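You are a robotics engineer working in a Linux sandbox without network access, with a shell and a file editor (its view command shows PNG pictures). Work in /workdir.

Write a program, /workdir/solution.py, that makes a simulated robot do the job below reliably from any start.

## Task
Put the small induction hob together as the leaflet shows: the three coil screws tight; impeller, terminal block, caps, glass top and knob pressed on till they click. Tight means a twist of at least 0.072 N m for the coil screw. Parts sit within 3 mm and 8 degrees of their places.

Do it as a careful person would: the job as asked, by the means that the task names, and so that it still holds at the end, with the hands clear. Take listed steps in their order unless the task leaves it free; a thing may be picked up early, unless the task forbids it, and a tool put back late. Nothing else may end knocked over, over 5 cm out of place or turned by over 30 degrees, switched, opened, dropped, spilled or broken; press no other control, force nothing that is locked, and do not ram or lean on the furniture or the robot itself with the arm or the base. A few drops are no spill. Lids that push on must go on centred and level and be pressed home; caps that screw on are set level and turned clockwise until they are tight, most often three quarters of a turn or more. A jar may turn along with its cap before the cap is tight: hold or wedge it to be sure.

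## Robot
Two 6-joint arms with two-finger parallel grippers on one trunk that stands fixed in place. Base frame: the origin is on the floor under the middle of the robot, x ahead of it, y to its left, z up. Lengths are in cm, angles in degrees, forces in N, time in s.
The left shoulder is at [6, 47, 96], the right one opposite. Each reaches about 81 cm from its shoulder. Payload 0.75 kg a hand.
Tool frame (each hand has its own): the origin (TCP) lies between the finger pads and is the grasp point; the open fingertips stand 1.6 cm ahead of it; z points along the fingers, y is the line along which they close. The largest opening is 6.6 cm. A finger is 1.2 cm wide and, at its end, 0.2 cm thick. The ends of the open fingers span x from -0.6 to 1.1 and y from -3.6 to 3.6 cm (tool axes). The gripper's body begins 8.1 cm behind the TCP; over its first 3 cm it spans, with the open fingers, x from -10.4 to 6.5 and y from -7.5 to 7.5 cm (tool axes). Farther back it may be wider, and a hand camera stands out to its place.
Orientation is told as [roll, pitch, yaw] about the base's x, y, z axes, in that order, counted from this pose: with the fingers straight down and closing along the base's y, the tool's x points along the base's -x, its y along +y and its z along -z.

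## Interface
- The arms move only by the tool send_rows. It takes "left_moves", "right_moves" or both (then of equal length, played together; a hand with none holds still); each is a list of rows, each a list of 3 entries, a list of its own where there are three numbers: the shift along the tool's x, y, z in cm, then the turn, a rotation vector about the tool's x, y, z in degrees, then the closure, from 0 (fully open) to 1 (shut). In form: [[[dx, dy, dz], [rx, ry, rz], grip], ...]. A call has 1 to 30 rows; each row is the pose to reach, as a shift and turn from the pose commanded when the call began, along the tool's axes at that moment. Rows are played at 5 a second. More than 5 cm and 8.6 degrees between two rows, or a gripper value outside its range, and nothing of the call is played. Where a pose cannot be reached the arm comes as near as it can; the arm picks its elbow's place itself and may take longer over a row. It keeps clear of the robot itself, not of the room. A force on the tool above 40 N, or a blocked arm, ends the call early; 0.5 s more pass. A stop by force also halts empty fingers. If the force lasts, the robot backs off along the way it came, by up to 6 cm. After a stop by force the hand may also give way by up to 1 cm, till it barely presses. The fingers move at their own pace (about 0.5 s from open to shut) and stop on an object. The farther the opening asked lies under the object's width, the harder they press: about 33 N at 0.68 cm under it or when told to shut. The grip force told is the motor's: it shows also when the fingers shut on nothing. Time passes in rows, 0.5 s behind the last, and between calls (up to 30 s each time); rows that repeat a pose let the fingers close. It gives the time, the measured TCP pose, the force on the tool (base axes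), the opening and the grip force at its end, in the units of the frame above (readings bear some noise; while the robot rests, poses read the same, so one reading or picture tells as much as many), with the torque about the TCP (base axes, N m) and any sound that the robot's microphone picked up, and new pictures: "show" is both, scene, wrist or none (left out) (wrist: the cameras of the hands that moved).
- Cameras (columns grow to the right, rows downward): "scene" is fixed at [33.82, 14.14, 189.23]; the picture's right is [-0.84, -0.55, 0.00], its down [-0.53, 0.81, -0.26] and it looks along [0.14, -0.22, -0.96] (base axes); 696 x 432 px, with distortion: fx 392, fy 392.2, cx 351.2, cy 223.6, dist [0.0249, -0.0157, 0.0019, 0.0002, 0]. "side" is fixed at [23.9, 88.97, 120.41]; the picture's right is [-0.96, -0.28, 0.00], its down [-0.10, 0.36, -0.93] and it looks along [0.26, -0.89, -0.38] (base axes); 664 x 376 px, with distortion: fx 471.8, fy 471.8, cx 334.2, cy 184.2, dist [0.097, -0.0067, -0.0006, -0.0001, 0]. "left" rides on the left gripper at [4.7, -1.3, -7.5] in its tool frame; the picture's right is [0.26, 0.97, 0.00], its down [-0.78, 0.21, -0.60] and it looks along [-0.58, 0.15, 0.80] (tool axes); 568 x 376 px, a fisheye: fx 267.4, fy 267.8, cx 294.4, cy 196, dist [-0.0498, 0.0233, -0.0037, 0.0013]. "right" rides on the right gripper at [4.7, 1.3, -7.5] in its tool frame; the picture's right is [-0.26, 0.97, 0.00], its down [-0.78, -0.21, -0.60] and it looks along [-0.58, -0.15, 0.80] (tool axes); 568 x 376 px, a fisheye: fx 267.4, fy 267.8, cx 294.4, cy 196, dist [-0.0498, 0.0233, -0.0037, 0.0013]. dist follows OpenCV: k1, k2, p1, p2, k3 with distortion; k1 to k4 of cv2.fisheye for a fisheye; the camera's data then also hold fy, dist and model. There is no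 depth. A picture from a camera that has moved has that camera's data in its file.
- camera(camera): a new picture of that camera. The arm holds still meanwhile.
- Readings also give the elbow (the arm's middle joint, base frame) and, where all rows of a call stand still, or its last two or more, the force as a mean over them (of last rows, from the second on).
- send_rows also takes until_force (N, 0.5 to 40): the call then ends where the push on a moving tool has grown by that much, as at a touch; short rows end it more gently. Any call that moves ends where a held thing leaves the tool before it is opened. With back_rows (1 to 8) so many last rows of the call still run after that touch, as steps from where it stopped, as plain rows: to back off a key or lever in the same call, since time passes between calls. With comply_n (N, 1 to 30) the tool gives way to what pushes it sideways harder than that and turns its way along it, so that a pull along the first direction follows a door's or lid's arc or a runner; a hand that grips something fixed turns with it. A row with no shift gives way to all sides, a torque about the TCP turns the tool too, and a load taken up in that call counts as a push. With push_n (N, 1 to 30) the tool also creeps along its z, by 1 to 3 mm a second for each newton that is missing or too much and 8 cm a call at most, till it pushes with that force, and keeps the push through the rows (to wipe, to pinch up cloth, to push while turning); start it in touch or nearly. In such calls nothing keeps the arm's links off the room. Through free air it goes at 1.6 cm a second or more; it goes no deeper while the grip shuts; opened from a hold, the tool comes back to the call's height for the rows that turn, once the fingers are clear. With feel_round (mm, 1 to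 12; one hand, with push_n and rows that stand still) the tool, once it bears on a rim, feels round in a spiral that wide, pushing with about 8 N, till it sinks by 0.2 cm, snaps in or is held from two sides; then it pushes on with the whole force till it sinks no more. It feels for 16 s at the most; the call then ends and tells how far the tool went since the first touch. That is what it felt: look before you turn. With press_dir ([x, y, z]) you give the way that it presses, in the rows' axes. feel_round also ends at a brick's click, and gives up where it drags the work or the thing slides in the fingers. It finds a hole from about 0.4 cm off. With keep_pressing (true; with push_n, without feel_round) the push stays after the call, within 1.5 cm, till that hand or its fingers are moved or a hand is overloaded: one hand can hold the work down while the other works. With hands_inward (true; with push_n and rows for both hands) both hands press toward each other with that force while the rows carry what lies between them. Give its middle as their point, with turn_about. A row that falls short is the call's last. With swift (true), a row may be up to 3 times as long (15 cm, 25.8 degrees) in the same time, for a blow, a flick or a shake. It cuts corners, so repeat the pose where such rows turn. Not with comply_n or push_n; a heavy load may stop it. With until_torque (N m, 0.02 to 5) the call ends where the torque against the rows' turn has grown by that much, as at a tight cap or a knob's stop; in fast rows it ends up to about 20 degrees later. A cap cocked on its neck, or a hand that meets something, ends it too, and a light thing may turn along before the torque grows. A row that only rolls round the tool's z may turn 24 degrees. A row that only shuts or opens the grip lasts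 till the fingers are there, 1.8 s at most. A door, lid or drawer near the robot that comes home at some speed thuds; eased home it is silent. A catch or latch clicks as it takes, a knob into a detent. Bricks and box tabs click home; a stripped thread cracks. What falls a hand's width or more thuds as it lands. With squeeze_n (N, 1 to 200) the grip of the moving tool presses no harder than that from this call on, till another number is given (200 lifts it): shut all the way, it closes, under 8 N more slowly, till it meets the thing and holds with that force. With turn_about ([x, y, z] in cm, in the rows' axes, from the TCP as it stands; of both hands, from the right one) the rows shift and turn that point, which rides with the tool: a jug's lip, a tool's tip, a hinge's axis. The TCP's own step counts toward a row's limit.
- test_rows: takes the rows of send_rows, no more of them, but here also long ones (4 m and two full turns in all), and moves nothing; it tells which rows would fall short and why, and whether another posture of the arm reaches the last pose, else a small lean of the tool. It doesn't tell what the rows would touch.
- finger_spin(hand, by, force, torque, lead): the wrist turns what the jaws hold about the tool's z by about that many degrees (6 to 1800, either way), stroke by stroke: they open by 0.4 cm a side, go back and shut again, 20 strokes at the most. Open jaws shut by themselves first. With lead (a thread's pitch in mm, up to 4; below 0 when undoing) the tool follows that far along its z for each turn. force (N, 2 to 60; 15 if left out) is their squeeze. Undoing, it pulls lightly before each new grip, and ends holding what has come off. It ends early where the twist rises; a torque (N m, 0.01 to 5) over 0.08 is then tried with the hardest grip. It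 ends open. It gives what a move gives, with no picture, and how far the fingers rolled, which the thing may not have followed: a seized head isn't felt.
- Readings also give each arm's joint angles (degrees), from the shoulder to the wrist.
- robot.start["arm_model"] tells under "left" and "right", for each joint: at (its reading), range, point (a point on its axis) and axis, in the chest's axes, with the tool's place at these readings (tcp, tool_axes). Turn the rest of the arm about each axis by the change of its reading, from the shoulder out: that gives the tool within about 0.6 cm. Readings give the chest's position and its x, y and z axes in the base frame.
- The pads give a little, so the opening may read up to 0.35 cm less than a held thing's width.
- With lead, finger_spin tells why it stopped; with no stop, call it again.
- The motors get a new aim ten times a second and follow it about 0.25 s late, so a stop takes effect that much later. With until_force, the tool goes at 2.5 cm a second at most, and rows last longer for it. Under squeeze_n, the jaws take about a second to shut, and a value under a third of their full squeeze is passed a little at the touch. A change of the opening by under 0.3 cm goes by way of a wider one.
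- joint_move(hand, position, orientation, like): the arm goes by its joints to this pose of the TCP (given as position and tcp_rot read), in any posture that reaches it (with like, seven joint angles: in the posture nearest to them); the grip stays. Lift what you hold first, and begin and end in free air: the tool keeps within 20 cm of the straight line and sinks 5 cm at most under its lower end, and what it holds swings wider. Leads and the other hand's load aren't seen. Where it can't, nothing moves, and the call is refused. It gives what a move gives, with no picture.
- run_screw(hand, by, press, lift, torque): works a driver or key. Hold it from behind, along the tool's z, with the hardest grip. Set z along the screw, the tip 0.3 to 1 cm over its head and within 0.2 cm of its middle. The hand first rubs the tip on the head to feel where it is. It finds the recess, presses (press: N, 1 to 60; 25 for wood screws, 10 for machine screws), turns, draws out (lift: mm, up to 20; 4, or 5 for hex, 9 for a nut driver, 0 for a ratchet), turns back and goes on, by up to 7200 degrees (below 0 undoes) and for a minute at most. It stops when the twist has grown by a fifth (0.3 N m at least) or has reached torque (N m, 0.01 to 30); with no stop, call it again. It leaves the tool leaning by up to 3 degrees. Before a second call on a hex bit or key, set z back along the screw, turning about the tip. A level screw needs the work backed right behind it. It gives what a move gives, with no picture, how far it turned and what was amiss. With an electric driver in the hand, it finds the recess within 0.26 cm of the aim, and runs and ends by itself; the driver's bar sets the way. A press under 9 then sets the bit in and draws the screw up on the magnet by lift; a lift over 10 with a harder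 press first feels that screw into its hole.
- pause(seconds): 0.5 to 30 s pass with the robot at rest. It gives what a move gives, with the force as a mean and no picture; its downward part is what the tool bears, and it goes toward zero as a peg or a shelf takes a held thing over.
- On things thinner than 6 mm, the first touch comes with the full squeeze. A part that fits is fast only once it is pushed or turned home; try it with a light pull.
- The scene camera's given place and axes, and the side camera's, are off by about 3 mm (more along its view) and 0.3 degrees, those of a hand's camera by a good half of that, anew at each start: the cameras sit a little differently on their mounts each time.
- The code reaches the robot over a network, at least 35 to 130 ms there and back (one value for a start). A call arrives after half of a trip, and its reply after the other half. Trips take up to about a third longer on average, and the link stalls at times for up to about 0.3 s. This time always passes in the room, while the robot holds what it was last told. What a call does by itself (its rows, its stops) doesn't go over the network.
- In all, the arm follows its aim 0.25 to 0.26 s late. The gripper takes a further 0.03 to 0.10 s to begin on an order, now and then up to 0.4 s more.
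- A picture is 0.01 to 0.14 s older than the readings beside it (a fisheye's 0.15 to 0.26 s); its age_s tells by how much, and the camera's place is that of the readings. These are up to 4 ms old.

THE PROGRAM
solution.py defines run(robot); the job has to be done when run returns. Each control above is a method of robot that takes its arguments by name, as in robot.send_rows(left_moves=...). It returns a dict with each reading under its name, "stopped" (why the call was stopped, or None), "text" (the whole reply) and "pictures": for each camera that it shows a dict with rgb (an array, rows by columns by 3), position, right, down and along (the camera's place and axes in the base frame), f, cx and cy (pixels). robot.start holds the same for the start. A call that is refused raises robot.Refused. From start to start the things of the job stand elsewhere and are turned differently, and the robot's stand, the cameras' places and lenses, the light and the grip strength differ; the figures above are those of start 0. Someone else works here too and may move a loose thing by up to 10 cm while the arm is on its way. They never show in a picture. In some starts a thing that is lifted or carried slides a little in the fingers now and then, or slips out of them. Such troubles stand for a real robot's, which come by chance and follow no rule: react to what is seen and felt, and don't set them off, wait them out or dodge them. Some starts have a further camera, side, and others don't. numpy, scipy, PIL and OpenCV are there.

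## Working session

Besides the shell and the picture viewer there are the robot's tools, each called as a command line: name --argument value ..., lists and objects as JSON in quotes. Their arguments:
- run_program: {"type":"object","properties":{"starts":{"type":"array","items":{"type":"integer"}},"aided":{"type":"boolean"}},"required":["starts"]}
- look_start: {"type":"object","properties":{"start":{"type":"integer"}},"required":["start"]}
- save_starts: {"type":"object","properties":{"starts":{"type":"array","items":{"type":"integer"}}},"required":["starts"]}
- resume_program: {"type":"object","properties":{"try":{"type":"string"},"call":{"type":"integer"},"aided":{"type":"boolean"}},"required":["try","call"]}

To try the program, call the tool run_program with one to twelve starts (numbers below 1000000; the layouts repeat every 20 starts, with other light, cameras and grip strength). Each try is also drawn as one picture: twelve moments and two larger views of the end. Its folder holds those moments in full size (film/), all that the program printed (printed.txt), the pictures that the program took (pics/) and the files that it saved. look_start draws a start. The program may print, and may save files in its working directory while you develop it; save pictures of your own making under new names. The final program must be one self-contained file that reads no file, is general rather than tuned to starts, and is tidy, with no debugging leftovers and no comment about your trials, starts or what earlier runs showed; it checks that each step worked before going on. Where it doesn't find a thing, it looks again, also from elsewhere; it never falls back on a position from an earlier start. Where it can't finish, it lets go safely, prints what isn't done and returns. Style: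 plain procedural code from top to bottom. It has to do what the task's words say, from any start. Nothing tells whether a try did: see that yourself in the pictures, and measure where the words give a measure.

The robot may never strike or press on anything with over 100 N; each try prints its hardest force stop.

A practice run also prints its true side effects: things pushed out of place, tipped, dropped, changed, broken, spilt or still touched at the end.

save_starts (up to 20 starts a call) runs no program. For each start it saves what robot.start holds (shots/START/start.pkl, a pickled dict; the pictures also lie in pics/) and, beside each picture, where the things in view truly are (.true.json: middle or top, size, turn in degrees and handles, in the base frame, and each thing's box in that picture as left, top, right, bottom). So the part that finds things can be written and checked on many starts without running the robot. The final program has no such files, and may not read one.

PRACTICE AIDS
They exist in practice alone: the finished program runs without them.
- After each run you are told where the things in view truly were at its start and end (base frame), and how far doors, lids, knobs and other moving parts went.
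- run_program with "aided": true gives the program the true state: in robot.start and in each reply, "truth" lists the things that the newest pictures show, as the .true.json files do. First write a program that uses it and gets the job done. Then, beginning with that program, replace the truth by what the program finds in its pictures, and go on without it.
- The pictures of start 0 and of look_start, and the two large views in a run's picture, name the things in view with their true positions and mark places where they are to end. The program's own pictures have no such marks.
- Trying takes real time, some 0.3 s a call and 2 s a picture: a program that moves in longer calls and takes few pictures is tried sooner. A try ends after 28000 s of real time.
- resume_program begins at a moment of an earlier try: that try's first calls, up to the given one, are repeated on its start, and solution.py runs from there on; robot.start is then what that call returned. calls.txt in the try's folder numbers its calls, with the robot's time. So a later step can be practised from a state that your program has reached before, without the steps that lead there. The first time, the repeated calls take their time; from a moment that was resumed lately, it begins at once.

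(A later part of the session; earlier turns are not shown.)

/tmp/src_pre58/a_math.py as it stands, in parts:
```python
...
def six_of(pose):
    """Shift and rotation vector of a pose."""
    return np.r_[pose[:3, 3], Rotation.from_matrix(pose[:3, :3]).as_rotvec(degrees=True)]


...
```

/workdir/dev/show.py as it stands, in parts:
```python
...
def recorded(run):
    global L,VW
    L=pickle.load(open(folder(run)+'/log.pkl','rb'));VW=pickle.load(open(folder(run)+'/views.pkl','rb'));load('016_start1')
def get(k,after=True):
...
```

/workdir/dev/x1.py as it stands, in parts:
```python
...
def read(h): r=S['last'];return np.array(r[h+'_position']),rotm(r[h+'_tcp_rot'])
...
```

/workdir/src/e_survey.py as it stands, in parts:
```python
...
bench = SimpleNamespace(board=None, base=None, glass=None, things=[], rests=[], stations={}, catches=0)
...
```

```bash
cd /workdir && cat src/i_screws.py src/j_glass.py
```

```text
# ----------------------------------------------------------------------------
# The screwdriver
# ----------------------------------------------------------------------------

# The driver in the tool's frame as it is picked up: aslant, with the handle's widest place between the pads.
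PICKED = shift(z=0.6) @ turn(y=138) @ turn(z=90) @ shift(z=-BELLY)

# N m: where a screw begins to bite, and where it is surely tight.
SNUG, TIGHT = 0.06, 0.14

# How far the wrist rolls to either side.
STROKE = 150


def swung(held, angle):
    """The held driver, swung between the pads about its widest place."""
    pivot = shift(*carry(held, (0, 0, BELLY)))
    return pivot @ turn(y=angle) @ inv(pivot) @ held


def see_driver(arm):
    """Correct the driver's pose in the hand; gives the view with the driver masked."""
    view = look(arm)
    drivers = [thing_at(moved(UPRIGHT_DRIVER, 0, 0, -BELLY), view.tool.pose @ swung(arm.held, angle) @ shift(z=BELLY))
               for angle in range(-16, 17, 4)]
    supports = [refit(driver, [view], (0.05, 0.25, 0.3, 2, 1, 1)) for driver in drivers]
    driver = drivers[np.argmax(supports)]
    arm.held = inv(view.tool.pose) @ driver.pose @ shift(z=-BELLY)
    note("driver", round(max(supports), 2), arm.held[:3, 3], carry(arm.held, (0, 0, BELLY)), arm.gap)
    mark()
    if max(supports) < 0.4:
        raise Setback("the screwdriver is not seen in the hand")
    return blank_out([view], [driver])[0]


def see_lying(arm):
    """Correct the driver's place on the board by a close picture."""
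    travel({arm.name: bench.driver.pose @ hand_at((0, 0, 6), -90, -15)})
    lying = thing_at(UPRIGHT_DRIVER, bench.driver.pose @ LYING)
    support = refit(lying, [look(arm)], (0.5, 0.08, 0.5, 0.7, 4, 0.5))
    note("lying", support, six_of(inv(bench.driver.pose) @ lying.pose @ inv(LYING)))
    if support < 0.6:
        raise Setback("the screwdriver is not where it was")
    bench.driver.pose = shift(z=bench.driver.pose[2, 3] - level()) @ on_board(lying.pose @ inv(LYING))


def beside_board(pose):
    """The place on the table beyond the board's nearer end."""
    local = inv(bench.board.pose) @ pose
    local[1:3, 3] = np.sign(local[1, 3]) * (BOARD[0].hy + 9), BOARD[0].z0
    return bench.board.pose @ local


def take_driver(arm):
    """Pick the lying driver up by its handle, aslant."""
    arm.grip = closure(4.8)
    see_lying(arm)
    goal = bench.driver.pose @ LYING @ inv(PICKED)
    go_through({arm.name: [shift(z=z) @ goal for z in (4.5, 3)]})
    home_in(arm, goal, (2.4, 1.6, 0.7, 0))
    set_gap([arm], 0)
    if abs(arm.gap - 3.35) > 0.3:
        raise Setback("the fingers missed the screwdriver")
    arm.held = PICKED
    go(arm, shift(z=7) @ goal, 1.5)


def straightening(held, count):
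    """Holds through which the driver swings till its tip is on the wrist's axis."""
    belly = carry(held, (0, 0, BELLY))
    angle = -np.degrees(np.arcsin(belly[0] / BELLY)) - bearing((held[:3, 3] - belly)[::-2])
    return [swung(held, part) for part in np.linspace(0, angle, count)]


def straighten_driver(arm):
    """Stand the held driver on its tip and, with a loose grip, swing the hand upright over it."""
    spot = bench.driver.pose @ shift(y=-1)
    for _ in range(4):
        go(arm, shift(z=1.5) @ spot @ inv(arm.held))
        lower(arm, spot @ inv(arm.held))
        standing = shift(*working_point(arm, arm.pose)) @ turn(z=yaw_of(spot))
        holds = straightening(arm.held, 16)
        set_gap([arm], 0, 12)
        arm.load, arm.held = np.array([0, 0, -6]), holds[-1]
        follow({arm.name: [standing @ inv(hold) for hold in holds]})
        for _ in range(2):
            note("swing", miss(arm, standing @ inv(arm.held)), arm.force)
            follow({arm.name: [shift(*-miss(arm, standing @ inv(arm.held))[:2]) @ aimed(arm)]})
        note("swing", miss(arm, standing @ inv(arm.held)), arm.force)
        relax([arm])
        set_gap([arm], 0)
        arm.load = np.zeros(3)
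        go(arm, shift(z=1.5) @ aimed(arm), 0.6)
        see_driver(arm)
        if abs(arm.held[0, 3]) < 0.4:
            return
    raise Setback("the screwdriver does not come straight")


def move_driver(arm, place):
    """Carry the lying driver to another place."""
    take_driver(arm)
    goal = place @ LYING @ inv(arm.held)
    go_through({arm.name: [shift(z=z) @ goal for z in (5, 1.5)]})
    lower(arm, goal)
    bench.driver.pose = place
    let_go([arm], 4.8)
    see_lying(arm)


def lay_driver_down(arm, place):
    """Set the upright driver's tip down at a place, and lower the handle so that it swings flat."""
    bench.driver.pose = place
    last = bench.driver.pose @ LYING @ inv(PICKED) @ shift(*carry(PICKED - arm.held, (0, 0, BELLY)))
    arc = [bench.driver.pose @ shift(0, *polar(BELLY, rise) - polar(BELLY, 10)) @ inv(bench.driver.pose) @ last for rise in np.linspace(50, 12, 14)]
    travel({arm.name: shift(z=2) @ arc[0]})
    go(arm, arc[0], 0.5)
    follow({arm.name: arc})
    let_go([arm], 4.8)
    see_lying(arm)


def drive_screw(arm, place):
    """Run a screw down with quick strokes of the wrist till it bites, then with slow ones till it is tight."""
    head = np.add(place, (0, 0, 1.6))

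    def pose_at(height):
        point = carry(bench.base.pose, head)
        axis = turn(z=bearing(point - arm.shoulder)) @ turn(y=-driving_lean(arm, point))
        return shift(z=height) @ shift(*point) @ axis @ turn(z=STROKE) @ DOWN @ shift(*-arm.held[:3, 3])

    travel({arm.name: pose_at(2.5)})
    snug = tight = False
    for _ in range(18):
        go(arm, pose_at(1.2), 1)
        confirm(bench.base, [see_driver(arm)], 0.15)
        mark()
        if tight:
            return
        tip = arm.held[:3, 3]
        if norm(tip[:2]) > 1.1 or tip[2] < BELLY - 0.9:
            raise Setback("the screwdriver has shifted in the hand")
        home_in(arm, pose_at(0), (0.8, 0.5))
        touch = head[2] + lower(arm, pose_at(0))
        note("touch", round(touch, 2), miss(arm, pose_at(0)), arm.force)
        if touch < place[2] + 0.45:
            raise Setback("there is no screw under the screwdriver")
        head[2] = np.clip(touch, head[2] - 0.25, head[2] + 0.1)
        if snug:
            stopped = roll(arm, 130, 4.5, tip, until_torque=TIGHT)
        else:
            stopped = roll(arm, 2 * STROKE, 15.5, tip, np.clip(tip[0], -0.5, 0.5), until_torque=SNUG, swift=True)
        depth = working_point(arm, arm.pose)[2] - carry(bench.base.pose, place)[2]
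        note("rolled", snug, stopped, arm.q[5], np.r_[miss(arm, pose_at(0))[:2], depth + 3.1], arm.force)
        tight = snug and stopped and 0.45 < depth < 1.3
        snug = stopped
        go(arm, shift(z=2.2) @ arm.pose, 0.8)
        roll(arm, -STROKE - arm.q[5])
    raise Setback("a screw does not get tight")


def tighten(place):
    """Take the driver, tighten one screw, and lay the driver down again."""
    arm = nearest_arm(bench.driver)
    take_driver(arm)
    try:
        straighten_driver(arm)
        drive_screw(arm, place)
    finally:
        if arm.gap > 2:
            lay_driver_down(arm, bench.driver_home)


# ----------------------------------------------------------------------------
# The glass top, which takes both hands
# ----------------------------------------------------------------------------

GLASS_SEAT = shift(z=4.2)
KNOB_HOLE = (STRIP_X, SHAFT_Y, 2.55)

# Both hands lean in from outside, for only so do they reach the far handle.
CARRYING = {hand: hand_at((HANDLE_X, side * 12.7, 1.15), -side * 90, 40) for hand, side in (("left", 1), ("right", -1))}


def carrying_strain(poses):
    return sum(strain(arms[hand], poses @ hold) for hand, hold in CARRYING.items())


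def closing_station():
    """Where the base stands best for both hands to set the glass on it, with room for the glass beside it."""
    others = [thing for thing in lying_about() if thing is not bench.glass]
    stations = on_board(bench.board.pose) @ pose_grid(np.arange(-5, 6, 0.5), np.arange(-10, 3, 0.5), range(-10, 11, 2))
    astray = np.maximum(norm((stations - bench.home)[:, :2, 3], axis=1) - 3.5, 0)
    costs = carrying_strain(stations @ GLASS_SEAT) + 0.6 * stations[:, 1, 3] + np.minimum(2 * astray, 2)
    costs[~stands_firm(stations) | (room_for(BASE_PLAN, stations, others) < 0.6)] = np.inf
    if costs.min() == np.inf:
        raise Setback("there is no room to close the hob")
    return stations[costs.argmin()]


def lifting_costs(places, margin):
    """How awkward it is to take the glass up from each of these places, with a margin to the base."""
    base = thing_at([block(0, 0, 14.5 + margin, 12 + margin, 0, 5.1), drum(*KNOB_HOLE[:2], 0.5 + margin, 0, 8)], bench.base.pose)
    others = [base, *[thing for thing in lying_about() if thing is not bench.glass]]
    costs = carrying_strain(places)
    costs[(inside_board(places[:, :3, 3]) < 6 + margin) | (room_for(GLASS[:3], places, others) < 0.4)] = np.inf
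    for hold in CARRYING.values():
        left = np.flatnonzero(costs < np.inf)
        costs[left[clearance(places[left] @ hold, 6.3, others) < 0]] = np.inf
    return costs


def bring_glass_near():
    """Slide the glass to where both hands reach it beside the base."""
    places = on_board(bench.base.pose) @ pose_grid(range(-16, 0), range(26, 36), range(-50, 1, 3))
    costs = lifting_costs(places, 1.0)
    if costs.min() == np.inf:
        raise Setback("there is no room to take the glass up")
    note("glass place", six_of(places[costs.argmin()]), costs.min())
    move_glass(places[costs.argmin()], lambda pose: lifting_costs(pose[None], 0.1)[0] < costs.min() + 2)


def let_glass_down(holds, seat, heights):
    """Lower the carried glass through heights over its seat, steering the hole for the knob, till something bears it;
    gives where the hole is then, beside its place."""
    correction = np.zeros(3)
    for height in heights:
        follow({hand: [shift(*correction) @ shift(z=height) @ seat @ hold] for hand, hold in holds.items()})
        error = carry(felt_pose(holds) - seat, KNOB_HOLE)
        note("down", round(height, 2), error, *[arm.force for arm in arms.values()])
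        if error[2] > height + 0.35 and max(arm.force[2] for arm in arms.values()) > 3:
            break
        if height > 0.7 and norm(error[:2]) > (0.07 if height > 1.5 else 0.12):
            correction[:2] = np.clip(correction - 0.45 * error, -0.5, 0.5)[:2]
    return error


def see_over_base(holds):
    """The holds, corrected by how both cameras see the carried glass over the base."""
    base, glass, felt = bench.base, bench.glass, felt_pose(holds)
    views = [look(arm) for arm in arms.values()]
    cameras = [view.pose for view in views]

    def arrange(numbers):
        glass.pose = felt @ nudge(numbers[:6])
        for view, camera, error in zip(views, cameras, numbers[6:].reshape(2, 6)):
            view.pose = camera @ nudge(error)

    arrange(np.zeros(18))
    sightings = [sighting(view, thing, (base, glass)) for view in views for thing in (base, glass)]
    numbers = adjust(sightings, arrange, [0.2] * 3 + [0.6] * 3 + [0.12, 0.12, 0.12, 0.3, 0.3, 0.3] * 2)
    note("over base", *[round(support_of([entry]), 2) for entry in sightings], numbers)
    mark()
    if support_of(sightings) < 0.35:
        raise Setback("the glass top is not seen over the base")
    return {hand: inv(glass.pose) @ arm.pose for hand, arm in arms.items()}


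def carry_glass(holds, start, goal):
    """Take the glass up from over one pose and across to over another, clear of the hob."""
    for arm in arms.values():
        arm.load = np.array([0, 0, 3.0])
    path = shift(z=10) @ track([start, goal])
    go_through({hand: [path[0] @ hold] for hand, hold in holds.items()}, 1)
    follow({hand: path @ hold for hand, hold in holds.items()})


def set_glass_on(holds):
    """Lower the carried glass onto the base, trying next to each spot where it does not go on."""
    seat, tried = on_board(bench.base.pose) @ GLASS_SEAT, []
    while len(tried) < 8 and link.catches >= bench.catches:
        for height in (4.5, 3.6):
            go_through({hand: [shift(z=height) @ seat @ hold] for hand, hold in holds.items()}, 0.5)
            holds = see_over_base(holds)
            for arm in arms.values():
                learn_lead(arm)
        spot = 1.5 * likeliest(tried)
        error = let_glass_down(holds, shift(*spot) @ seat, np.arange(3.3, -0.8, -0.25))
        if error[2] < 0.45 and link.catches >= bench.catches:
            return
        tried.append((spot + error[:2]) / 1.5)
        go_through({hand: [shift(z=2.5) @ arm.pose] for hand, arm in arms.items()}, 0.4)
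    raise Setback("the glass top does not go on")


def fit_glass():
    base, glass, hands = bench.base, bench.glass, list(arms.values())
    mend_catches()
    move_base(closing_station())
    bring_glass_near()
    for arm in hands:
        arm.grip = closure(6.3)
    travel({hand: shift(z=4) @ base.pose @ GLASS_SEAT @ hold for hand, hold in CARRYING.items()})
    confirm(base, [look(arm) for arm in hands])
    mark()
    keep("before")
    holds = take_hold(glass, CARRYING, 6.3, 4.95)
    source = on_board(glass.pose)
    carry_glass(holds, source, base.pose)
    try:
        set_glass_on(holds)
    except Setback:
        carry_glass(holds, base.pose, source)
        go_through({hand: [shift(z=1.5) @ source @ hold] for hand, hold in holds.items()}, 1)
        let_glass_down(holds, source, np.arange(1.2, -0.8, -0.25))
        glass.pose = source
        raise
    let_go(hands, 6.3)
    build_in(glass, GLASS_SEAT[:3, 3], "click")


def press_glass_home():
    for x, y in (0, 0), (0, 9), (0, -9), (-8, 0):
        if link.catches < bench.catches:
            press_on(carry(GLASS_SEAT, (x, y, GLASS[0].z1)))
    if link.catches < bench.catches:
        raise Setback("the glass top does not click")
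```

```bash
cd /workdir && cat src/g_slide.py; grep -h "confirm glass" runs/057_*/notes.txt runs/059_*/notes.txt | awk '$1>1000' | cut -c1-90
```

```text
# ----------------------------------------------------------------------------
# Getting about, and sliding the base and the glass over the board
# ----------------------------------------------------------------------------

def aloft(arm, pose):
    """The pose, raised so that the hand and what it holds are clear of everything on the board."""
    lowest = tip_of(pose)[2] if arm.held is None else min(tip_of(pose)[2], (pose @ arm.held)[2, 3] + 1)
    return shift(z=max(level() + 11.5 - lowest, 0)) @ pose


def travel(goals):
    """Take one hand or both up, across and down to their goals; a hand without a goal first gets out of the way."""
    for hand, arm in arms.items():
        if hand not in goals and norm(miss(arm, rest_pose(arm))) > 3:
            go_through({hand: [aloft(arm, aimed(arm)), rest_pose(arm)]}, 4)
    if goals:
        go_through({hand: [aloft(arms[hand], aimed(arms[hand])), aloft(arms[hand], goal), goal] for hand, goal in goals.items()})


def on_board(pose):
    return shift(*pose[:2, 3], level()) @ turn(z=yaw_of(pose))


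def is_near(pose, goal, distance):
    return norm((goal - pose)[:2, 3]) < distance and abs(wrap(yaw_of(goal) - yaw_of(pose))) < 4.3 * distance


def track(poses):
    """Closely spaced poses on the board that lead through the given ones."""
    path = [on_board(poses[0])]
    for start, goal in zip(poses, poses[1:]):
        way, angle = (goal - start)[:2, 3], wrap(yaw_of(goal) - yaw_of(start))
        count = int(round(max(norm(way) / 0.8, abs(angle) / 3)))
        path += [on_board(shift(*way * i / count) @ start @ turn(z=angle * i / count)) for i in range(1, count + 1)]


def wall_holds():
    """Tool poses in the base's frame that pinch the top of its wall."""
    holds = []
    for side in range(4):
        depth, half = (WALL.y, WALL.x) if side % 2 else (WALL.x, WALL.y)
        for along, facing, lean, cant in itertools.product(np.linspace(2.1 - half, half - 2.1, 11), (90, -90), (0, 15, 30, 40), (0, 12, -12, 20, -20)):
            holds.append(turn(z=90 * side) @ shift(depth, along, WALL.top - 0.5) @ turn(y=cant) @ hand_at((0, 0, -0.45), facing, lean))
    return np.array(holds)


def stroke_costs(arm, holds, path, gap):
    """For each hold (rows), the worst strain from the path's start up to each of its poses (columns)."""
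    costs = strain(arm, path @ holds[:, None]) + (np.array([tilt_of(hold @ DOWN) for hold in holds])[:, None] / 25) ** 2
    usable = np.flatnonzero(costs[:, 0] < np.inf)
    costs[usable[clearance(path[0] @ holds[usable], gap, bench.things + bench.rests) < 0.1]] = np.inf
    return np.maximum.accumulate(costs, axis=1)


def plan_stroke(path):
    """Holds for both hands that take the base far along a path with little strain, if possible to where it stands firm,
    and the number of poses that they cover."""
    holds = wall_holds()
    costs = [stroke_costs(arm, holds, path, 1.8) for arm in arms.values()]
    left, right = (np.argsort(cost[:, 0])[:600] for cost in costs)
    bodies, tips = (holds @ (-2, 0, -10, 1))[:, :3], tip_of(holds)
    apart = cdist(tips[left], tips[right])
    spans = np.where((cdist(bodies[left], bodies[right]) > 22) & (apart > 15), 40 / (apart + 1), np.inf)
    gains = 0.5 * np.arange(len(path)) + np.r_[30 * stands_firm(path[:-1]) * (np.arange(len(path) - 1) > 2), 36]
    strokes = []
    for end in range(1, len(path)):
        pairs = costs[0][left, end, None] + costs[1][right, end] + spans
        strokes.append((pairs.min() - gains[end], *np.unravel_index(pairs.argmin(), pairs.shape), end + 1))
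    cost, i, j, count = min(strokes)
    if cost == np.inf:
        raise Setback("there is no hold on the base")
    return {"left": holds[left[i]], "right": holds[right[j]]}, count


def sliding_loads(tips, start, goal, friction):
    """Forces at one or two fingertips that slide a thing on four feet from one pose toward another."""
    feet = polar(16, np.arange(45, 360, 90)).T @ np.eye(2, 3)
    pulls = carry(goal, feet) - carry(start, feet)
    pulls *= friction / 4 / (norm(pulls, axis=1, keepdims=True) + 1e-9)
    moment = np.cross(carry(start, feet) - tips.mean(0), pulls).sum(0) * (0, 0, 1)
    levers = tips - tips.mean(0)
    return pulls.sum(0) / len(tips) + np.cross(moment, levers) / ((levers ** 2).sum() + 1e-9)


def felt_pose(holds):
    """Where the hands have the thing that they hold."""
    poses = [arms[hand].pose @ inv(hold) for hand, hold in holds.items()]
    tips, points = tip_of(np.array([arms[hand].pose for hand in holds])), tip_of(np.array(list(holds.values())))
    yaw = bearing(tips[1] - tips[0]) - bearing(points[1] - points[0]) if len(holds) > 1 else yaw_of(poses[0])
    return shift(*tips.mean(0)) @ turn(z=yaw) @ shift(*-points.mean(0))


def take_hold(thing, holds, opening, width):
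    """Look where a large thing stands and grip it; gives the holds as they came out."""
    hands = [arms[hand] for hand in holds]
    for arm in hands:
        arm.grip = closure(opening)
    travel({hand: shift(z=4) @ thing.pose @ hold for hand, hold in holds.items()})
    confirm(thing, [look(arm) for arm in hands])
    go_through({hand: [thing.pose @ hold @ shift(z=-2.8)] for hand, hold in holds.items()})
    for arm in hands:
        learn_lead(arm)
    go_through({hand: [thing.pose @ hold @ shift(z=z) for z in (-2.6, 0)] for hand, hold in holds.items()}, 0.8)
    for arm in hands:
        goal = aimed(arm)
        if miss(arm, goal)[2] > 0.3:
            learn_lead(arm)
            creep(arm, goal)
        if miss(arm, goal)[2] > 0.55:
            raise Setback(f"the fingers landed on the {thing.name}")
    set_gap(hands, 0)
    if max(abs(arm.gap - width) for arm in hands) > 0.3 + 0.03 * width:
        raise Setback(f"the fingers missed the {thing.name}")
    return {arm.name: inv(on_board(thing.pose)) @ arm.pose for arm in hands}


def let_go(hands, opening):
    """Stop pushing, open the fingers where they are, and lift them clear."""
    relax(hands)
    set_gap(hands, opening)
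    for arm in hands:
        arm.held, arm.load = None, np.zeros(3)
        creep(arm, shift(z=0.8) @ aimed(arm))
    go_through({arm.name: [shift(z=2.7) @ aimed(arm)] for arm in hands}, 1.2)


def slide(thing, holds, path, friction):
    """Slide a held thing along a path, pulling and twisting the harder the more it trails."""
    hands = [arms[hand] for hand in holds]
    extra, twist = np.zeros((len(hands), 3)), 0.0
    for poses in np.array_split(path[1:], np.ceil((len(path) - 1) / 3)):
        loads = sliding_loads(tip_of(np.array([arm.pose for arm in hands])), thing.pose, poses[-1], friction) + extra
        for arm, load in zip(hands, loads):
            arm.load = np.r_[load[:2], -2.5 * (thing is bench.base)]
        follow({hand: poses @ shift(*tip_of(hold)) @ turn(z=twist) @ shift(*-tip_of(hold)) @ hold for hand, hold in holds.items()})
        thing.pose = on_board(felt_pose(holds))
        lags = -np.array([miss(arm, aimed(arm)) for arm in hands])
        note("slide", six_of(thing.pose)[[0, 1, 5]], six_of(poses[-1])[[0, 1, 5]], lags.ravel(), loads[:, :2].ravel(), twist)
        if norm(lags, axis=1).max() > 3.5:
            raise Setback(f"the {thing.name} does not slide")
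        extra = np.clip(extra + lags, -5, 5)
        if len(hands) == 1:
            twist = np.clip(twist + 0.6 * wrap(yaw_of(poses[-1]) - yaw_of(thing.pose)), -8, 8)


def base_path(start, goal):
    """Straight to the goal or, to turn, by way of the turning place, with the feet kept on the board where there is room."""
    if abs(wrap(yaw_of(goal) - yaw_of(start))) < 8:
        return track([start, goal])
    middle = turning_place()
    path = track([start, *[shift(*middle) @ turn(z=yaw_of(pose)) for pose in (start, goal)], goal])
    inward = max((polar(0.25, angle) for angle in range(0, 360, 10)), key=lambda way: inside_board(middle + (*way, 0)))
    room = np.cumprod([room_for(BASE_PLAN, shift(*inward * i) @ path, lying_about()) > 1 for i in range(1, 10)], axis=0).sum(0)
    room[[0, -1]] = 0
    numbers = np.arange(len(path))
    return np.array([shift(*inward * (room + abs(numbers - i)).min()) @ path[i] for i in numbers])


def move_base(station):
    """Bring the base to a station, stroke by stroke."""
    base = bench.base
    for _ in range(12):
        if is_near(base.pose, station, 0.7):
            return
        path = base_path(base.pose, station)
        holds, count = plan_stroke(path)
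        slide(base, take_hold(base, holds, 1.8, 0.5), path[:count], 8.5)
        let_go(arms.values(), 1.8)
    raise Setback("the base does not get to its station")


def handle_holds(sides=(1, -1)):
    """Tool poses in the glass's frame that span a handle."""
    return np.array([hand_at((HANDLE_X, side * 13.3 + np.sign(facing) * 0.9 * np.tan(np.radians(lean)), 0.85), facing, lean)
                     for side in sides for facing in (90, -90) for lean in range(0, 40, 5)])


def move_glass(goal, will_do):
    """Slide the glass toward a place on the board by one of its handles, till it has a pose that will do."""
    glass, holds = bench.glass, handle_holds()
    for _ in range(5):
        if will_do(on_board(glass.pose)):
            return
        path = np.array([*track([glass.pose, goal]), *[on_board(goal)] * 4])
        costs = np.array([stroke_costs(arm, holds, path, 6.3) for arm in arms.values()])
        count = (costs < np.inf).any((0, 1)).sum()
        if count < 2:
            break
        hand, i = np.unravel_index(costs[..., count - 1].argmin(), costs.shape[:2])
        arm = list(arms.values())[hand]
        slide(glass, take_hold(glass, {arm.name: holds[i]}, 6.3, 4.95), path[:count], 2)
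        let_go([arm], 6.3)
    raise Setback("the glass does not get to its place")


def put_glass_aside():
    """Slide the glass to its end of the board, as far as the board bears it well."""
    side = np.sign((inv(bench.board.pose) @ bench.glass.pose)[1, 3])
    yaw = 180 * round(yaw_of(inv(bench.board.pose) @ bench.glass.pose) / 180)
    goals = bench.board.pose @ pose_grid(np.arange(-3.5, 3.6, 0.5), side * np.arange(28, 38.6, 0.5), [yaw])
    room = room_for(GLASS[:3], goals, [thing for thing in lying_about() if thing is not bench.glass])
    goal = goals[(10 * np.minimum(room, 1) + 0.2 * np.minimum(room, 4) - inside_board(goals[:, :3, 3])).argmax()]
    move_glass(goal, lambda pose: is_near(pose, goal, 1.2))


def confirm(thing, views, doubt=0.3):
    """Correct a thing's pose by close pictures."""
    before = thing.pose
    thing.pose = on_board(thing.pose)
    support = refit(thing, views, (doubt, doubt, 0.06, 0.12, 0.12, 4 * doubt), bench.things)
    note("confirm", thing.name, round(support, 2), six_of(inv(on_board(before)) @ thing.pose))
    if support < 0.35:
        raise Setback(f"the {thing.name} is not where it was")


2543 c1709 v196 confirm glass top 0.68 [0.11 0.03 0.13 0.05 0.15 0.03]
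2580 c1732 v200 confirm glass top 0.77 [ 0.09 0.08 0.16 -0.05 0.11 1.2 ]
2991 c1898 v257 confirm glass top 0.71 [0.12 0.02 0.07 0. 0.11 0. ]
3028 c1921 v261 confirm glass top 0.72 [ 0.31 -0.11 -0. 0.01 -0.11 1.91]
2328 c1596 v179 confirm glass top 0.71 [-0.12 -0.03 0.03 -0.03 0.1 0.47]
2364 c1619 v183 confirm glass top 0.75 [ 0.35 0.08 0.1 -0.04 0.03 1.56]
2499 c1623 v185 confirm glass top 0.67 [ 0.09 -0.01 0.03 -0.02 0.11 0.06]
2536 c1646 v189 confirm glass top 0.76 [-0.03 0.06 0.04 -0.09 0.1 1.17]
2511 c1632 v188 confirm glass top 0.64 [ 0.25 -0.04 0.02 0.02 0.02 -0.23]
2549 c1655 v192 confirm glass top 0.71 [ 0.2 0.1 0.09 -0.05 0.12 1.54]
2376 c1565 v173 confirm glass top 0.62 [-0.16 0.1 0.07 0.03 0.08 0.53]
2413 c1588 v177 confirm glass top 0.69 [ 0.23 -0.23 0.04 0.1 -0.16 1.4 ]
2563 c1718 v192 confirm glass top 0.67 [-0.03 0.04 0.02 0.01 0. 0.1 ]
2600 c1741 v196 confirm glass top 0.74 [ 0.44 -0.17 -0.08 0.07 -0.17 1.93]
2579 c1760 v197 confirm glass top 0.68 [ 0.18 -0.02 0.03 -0.02 0.08 0.22]
2615 c1783 v201 confirm glass top 0.65 [0.45 0.38 0.35 0.01 0.25 1.73]
2706 c1830 v217 confirm glass top 0.66 [ 0.01 0.3 0.29 -0.05 0.28 -0.47]
2340 c1652 v186 confirm glass top 0.68 [ 0.15 -0.04 0.01 -0.03 0.09 -0.02]
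2375 c1675 v190 confirm glass top 0.71 [ 0.02 -0.09 0.02 0.03 0.06 1.47]
2383 c1619 v177 confirm glass top 0.68 [-0.03 0.01 0.02 -0.03 0.11 0.4 ]
2419 c1642 v181 confirm glass top 0.68 [ 0.9 0.25 0.16 -0.07 0.1 4.33]
2511 c1689 v197 confirm glass top 0.73 [ 0. 0.17 0.14 -0.08 0.09 -0.22]
2346 c1605 v187 confirm glass top 0.68 [0.16 0.04 0.14 0.05 0.14 0.11]
2382 c1628 v191 confirm glass top 0.69 [ 0.16 -0.33 0. -0.19 -0.04 1.46]
```

```bash
cd /workdir && cat dev/spy.py; python3 dev/show.py 059:43 2 0 2 180 181 196 197; cat > /tmp/t.py <<'E'
exec(open('/workdir/dev/show.py').read())
for run,ks in (('059:43',(177,178,180,181,182,194,196,198)),('059:41',(197,198,200,201,202,214,216,218))):
    recorded(run)
    for k in ks:
        get(k,False);print(k,six_of(bench.glass.pose))
E
python3 /tmp/t.py
```

```text
import pickle,time
np.set_printoptions(suppress=True,linewidth=200,precision=2)
LOG=[];TAG=['']
def stash(rgb,c):
    f=open('rgb.bin','ab');o=f.tell();b=cv2.imencode('.png',np.asarray(rgb,np.uint8),[cv2.IMWRITE_PNG_COMPRESSION,1])[1].tobytes();f.write(b);f.close();return (os.path.abspath('rgb.bin'),o,len(b))
class Spy:
    def __init__(s,r): s.r=r;s.start=r.start;s.Refused=r.Refused;s.last=r.start;s.note('start',{},r.start)
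    def note(s,n,kw,r):
        if 'time' in r: s.last=r
        d={k:v for k,v in {**s.last,**r}.items() if k!='pictures'};d['pictures']={c:{**p,'rgb':stash(p['rgb'],c)} for c,p in (r.get('pictures') or {}).items()};d['tag']=TAG[0];d['call']=n;d['kw']={k:v for k,v in kw.items() if 'moves' not in k}
        d['aim']={h:a.aim.copy() for h,a in arms.items() if hasattr(a,'aim')};d['cmd']={h:a.command for h,a in arms.items()};LOG.append(d)
        x=' | '.join(l for l in r['text'].split('\n') if not any(l.startswith(k) for k in ('time','left_','right_','chest','left joints allow','right joints allow','stops so far')))
        if x and n not in('camera','start'): note('>>',x[:300])
        return r
    def __getattr__(s,n): return lambda **kw:s.note(n,kw,getattr(s.r,n)(**kw))
def say(a,t=''): print(len(LOG)-1,t,'t',link.time,'tip',carry(a.pose,FINGERTIP),'miss',miss(a,aimed(a)),'F',a.force,'gap',a.gap,a.grip_force)
import os,traceback,sys,types
_m=sys.modules['kit']=types.ModuleType('kit');_m.Solid=Solid;Solid.__module__='kit'
def keep(name):
    n=len(LOG)-1+BASECALL[0];pickle.dump((n,arms,vars(bench)),open(f'state_{name}.pkl','wb'));note('STATE',name,time.strftime('%H:%M:%S'),'cpu',round(time.process_time()))
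BASECALL=[0]
def recall(path):
    _recall(path);link.catches=bench.catches
    for a in arms.values(): vars(a).setdefault("held",None)
    for t in bench.things:
        if t is not bench.base: t.shape=KINDS[t.name].shape
def _recall(path):
    n,a,b=pickle.load(open(path,'rb'));arms.update(a);vars(bench).update(b);BASECALL[0]=n
_look=look;VIEWS=[]
def look(arm=None):
    v=_look(arm);VIEWS.append(dict(i=len(LOG)-1,t=link.time,hand=arm and arm.name,errors={h:a.errors for h,a in arms.items()},mounts={h:a.mount for h,a in arms.items()},board=bench.board and bench.board.pose,things=[(t.name,t.pose) for t in bench.things],solids=bench.base and list(bench.base.shape)));return v
def note(*words): print(round(link.time), f"c{len(LOG)-1+BASECALL[0]} v{len(VIEWS) - 1}", *[' '.join(str(round(w,2) if isinstance(w,float) else w).split()) for w in words], file=open("notes.txt", "a"))
def mark(): VIEWS[-1]['after']=[(t.name,t.pose) for t in bench.things];VIEWS[-1]['held']={h:a.held for h,a in arms.items()}
def which(robot):
    if isinstance(RESUME,str): return RESUME
    def off(p):
        a=pickle.load(open(p,'rb'))[1];return sum(norm(forward(x,x.q)[:3,3]-robot.start[h+'_position']) for h,x in a.items())
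    return min(RESUME,key=off)
def run(robot):
    spy=Spy(robot);link.robot=spy
    try:
        if RESUME: recall(which(robot));take_readings(robot.start)
        else: connect(spy)
        main()
    except Setback as e: print('SETBACK',e);note(traceback.format_exc())
    finally: pickle.dump(LOG,open('log.pkl','wb'));pickle.dump(VIEWS,open('views.pkl','wb'))
177 [59.67 37.77 75.08  0.    0.    1.25]
178 [ 44.75  28.25  75.08   0.     0.   -35.44]
180 [ 44.75  28.25  75.08   0.     0.   -35.44]
181 [ 44.75  28.25  75.08   0.     0.   -35.44]
182 [ 45.63  27.94  75.24  -0.03   0.12 -31.11]
194 [ 45.22  27.03  75.11  -0.    -0.   -31.27]
196 [ 45.22  27.03  75.11  -0.    -0.   -31.27]
198 [ 45.31  27.18  75.22  -0.05   0.11 -31.5 ]
197 [59.28 37.15 75.28 -0.   -0.    0.24]
198 [ 43.99  27.61  75.23   0.     0.   -36.64]
200 [ 43.99  27.61  75.23   0.     0.   -36.64]
201 [ 43.99  27.61  75.23   0.     0.   -36.64]
202 [ 44.58  27.64  75.58   0.09   0.24 -34.91]
214 [ 43.79  26.47  75.27   0.    -0.   -35.16]
216 [ 43.79  26.47  75.27   0.    -0.   -35.16]
218 [ 43.97  26.71  75.52   0.03   0.29 -35.63]
```

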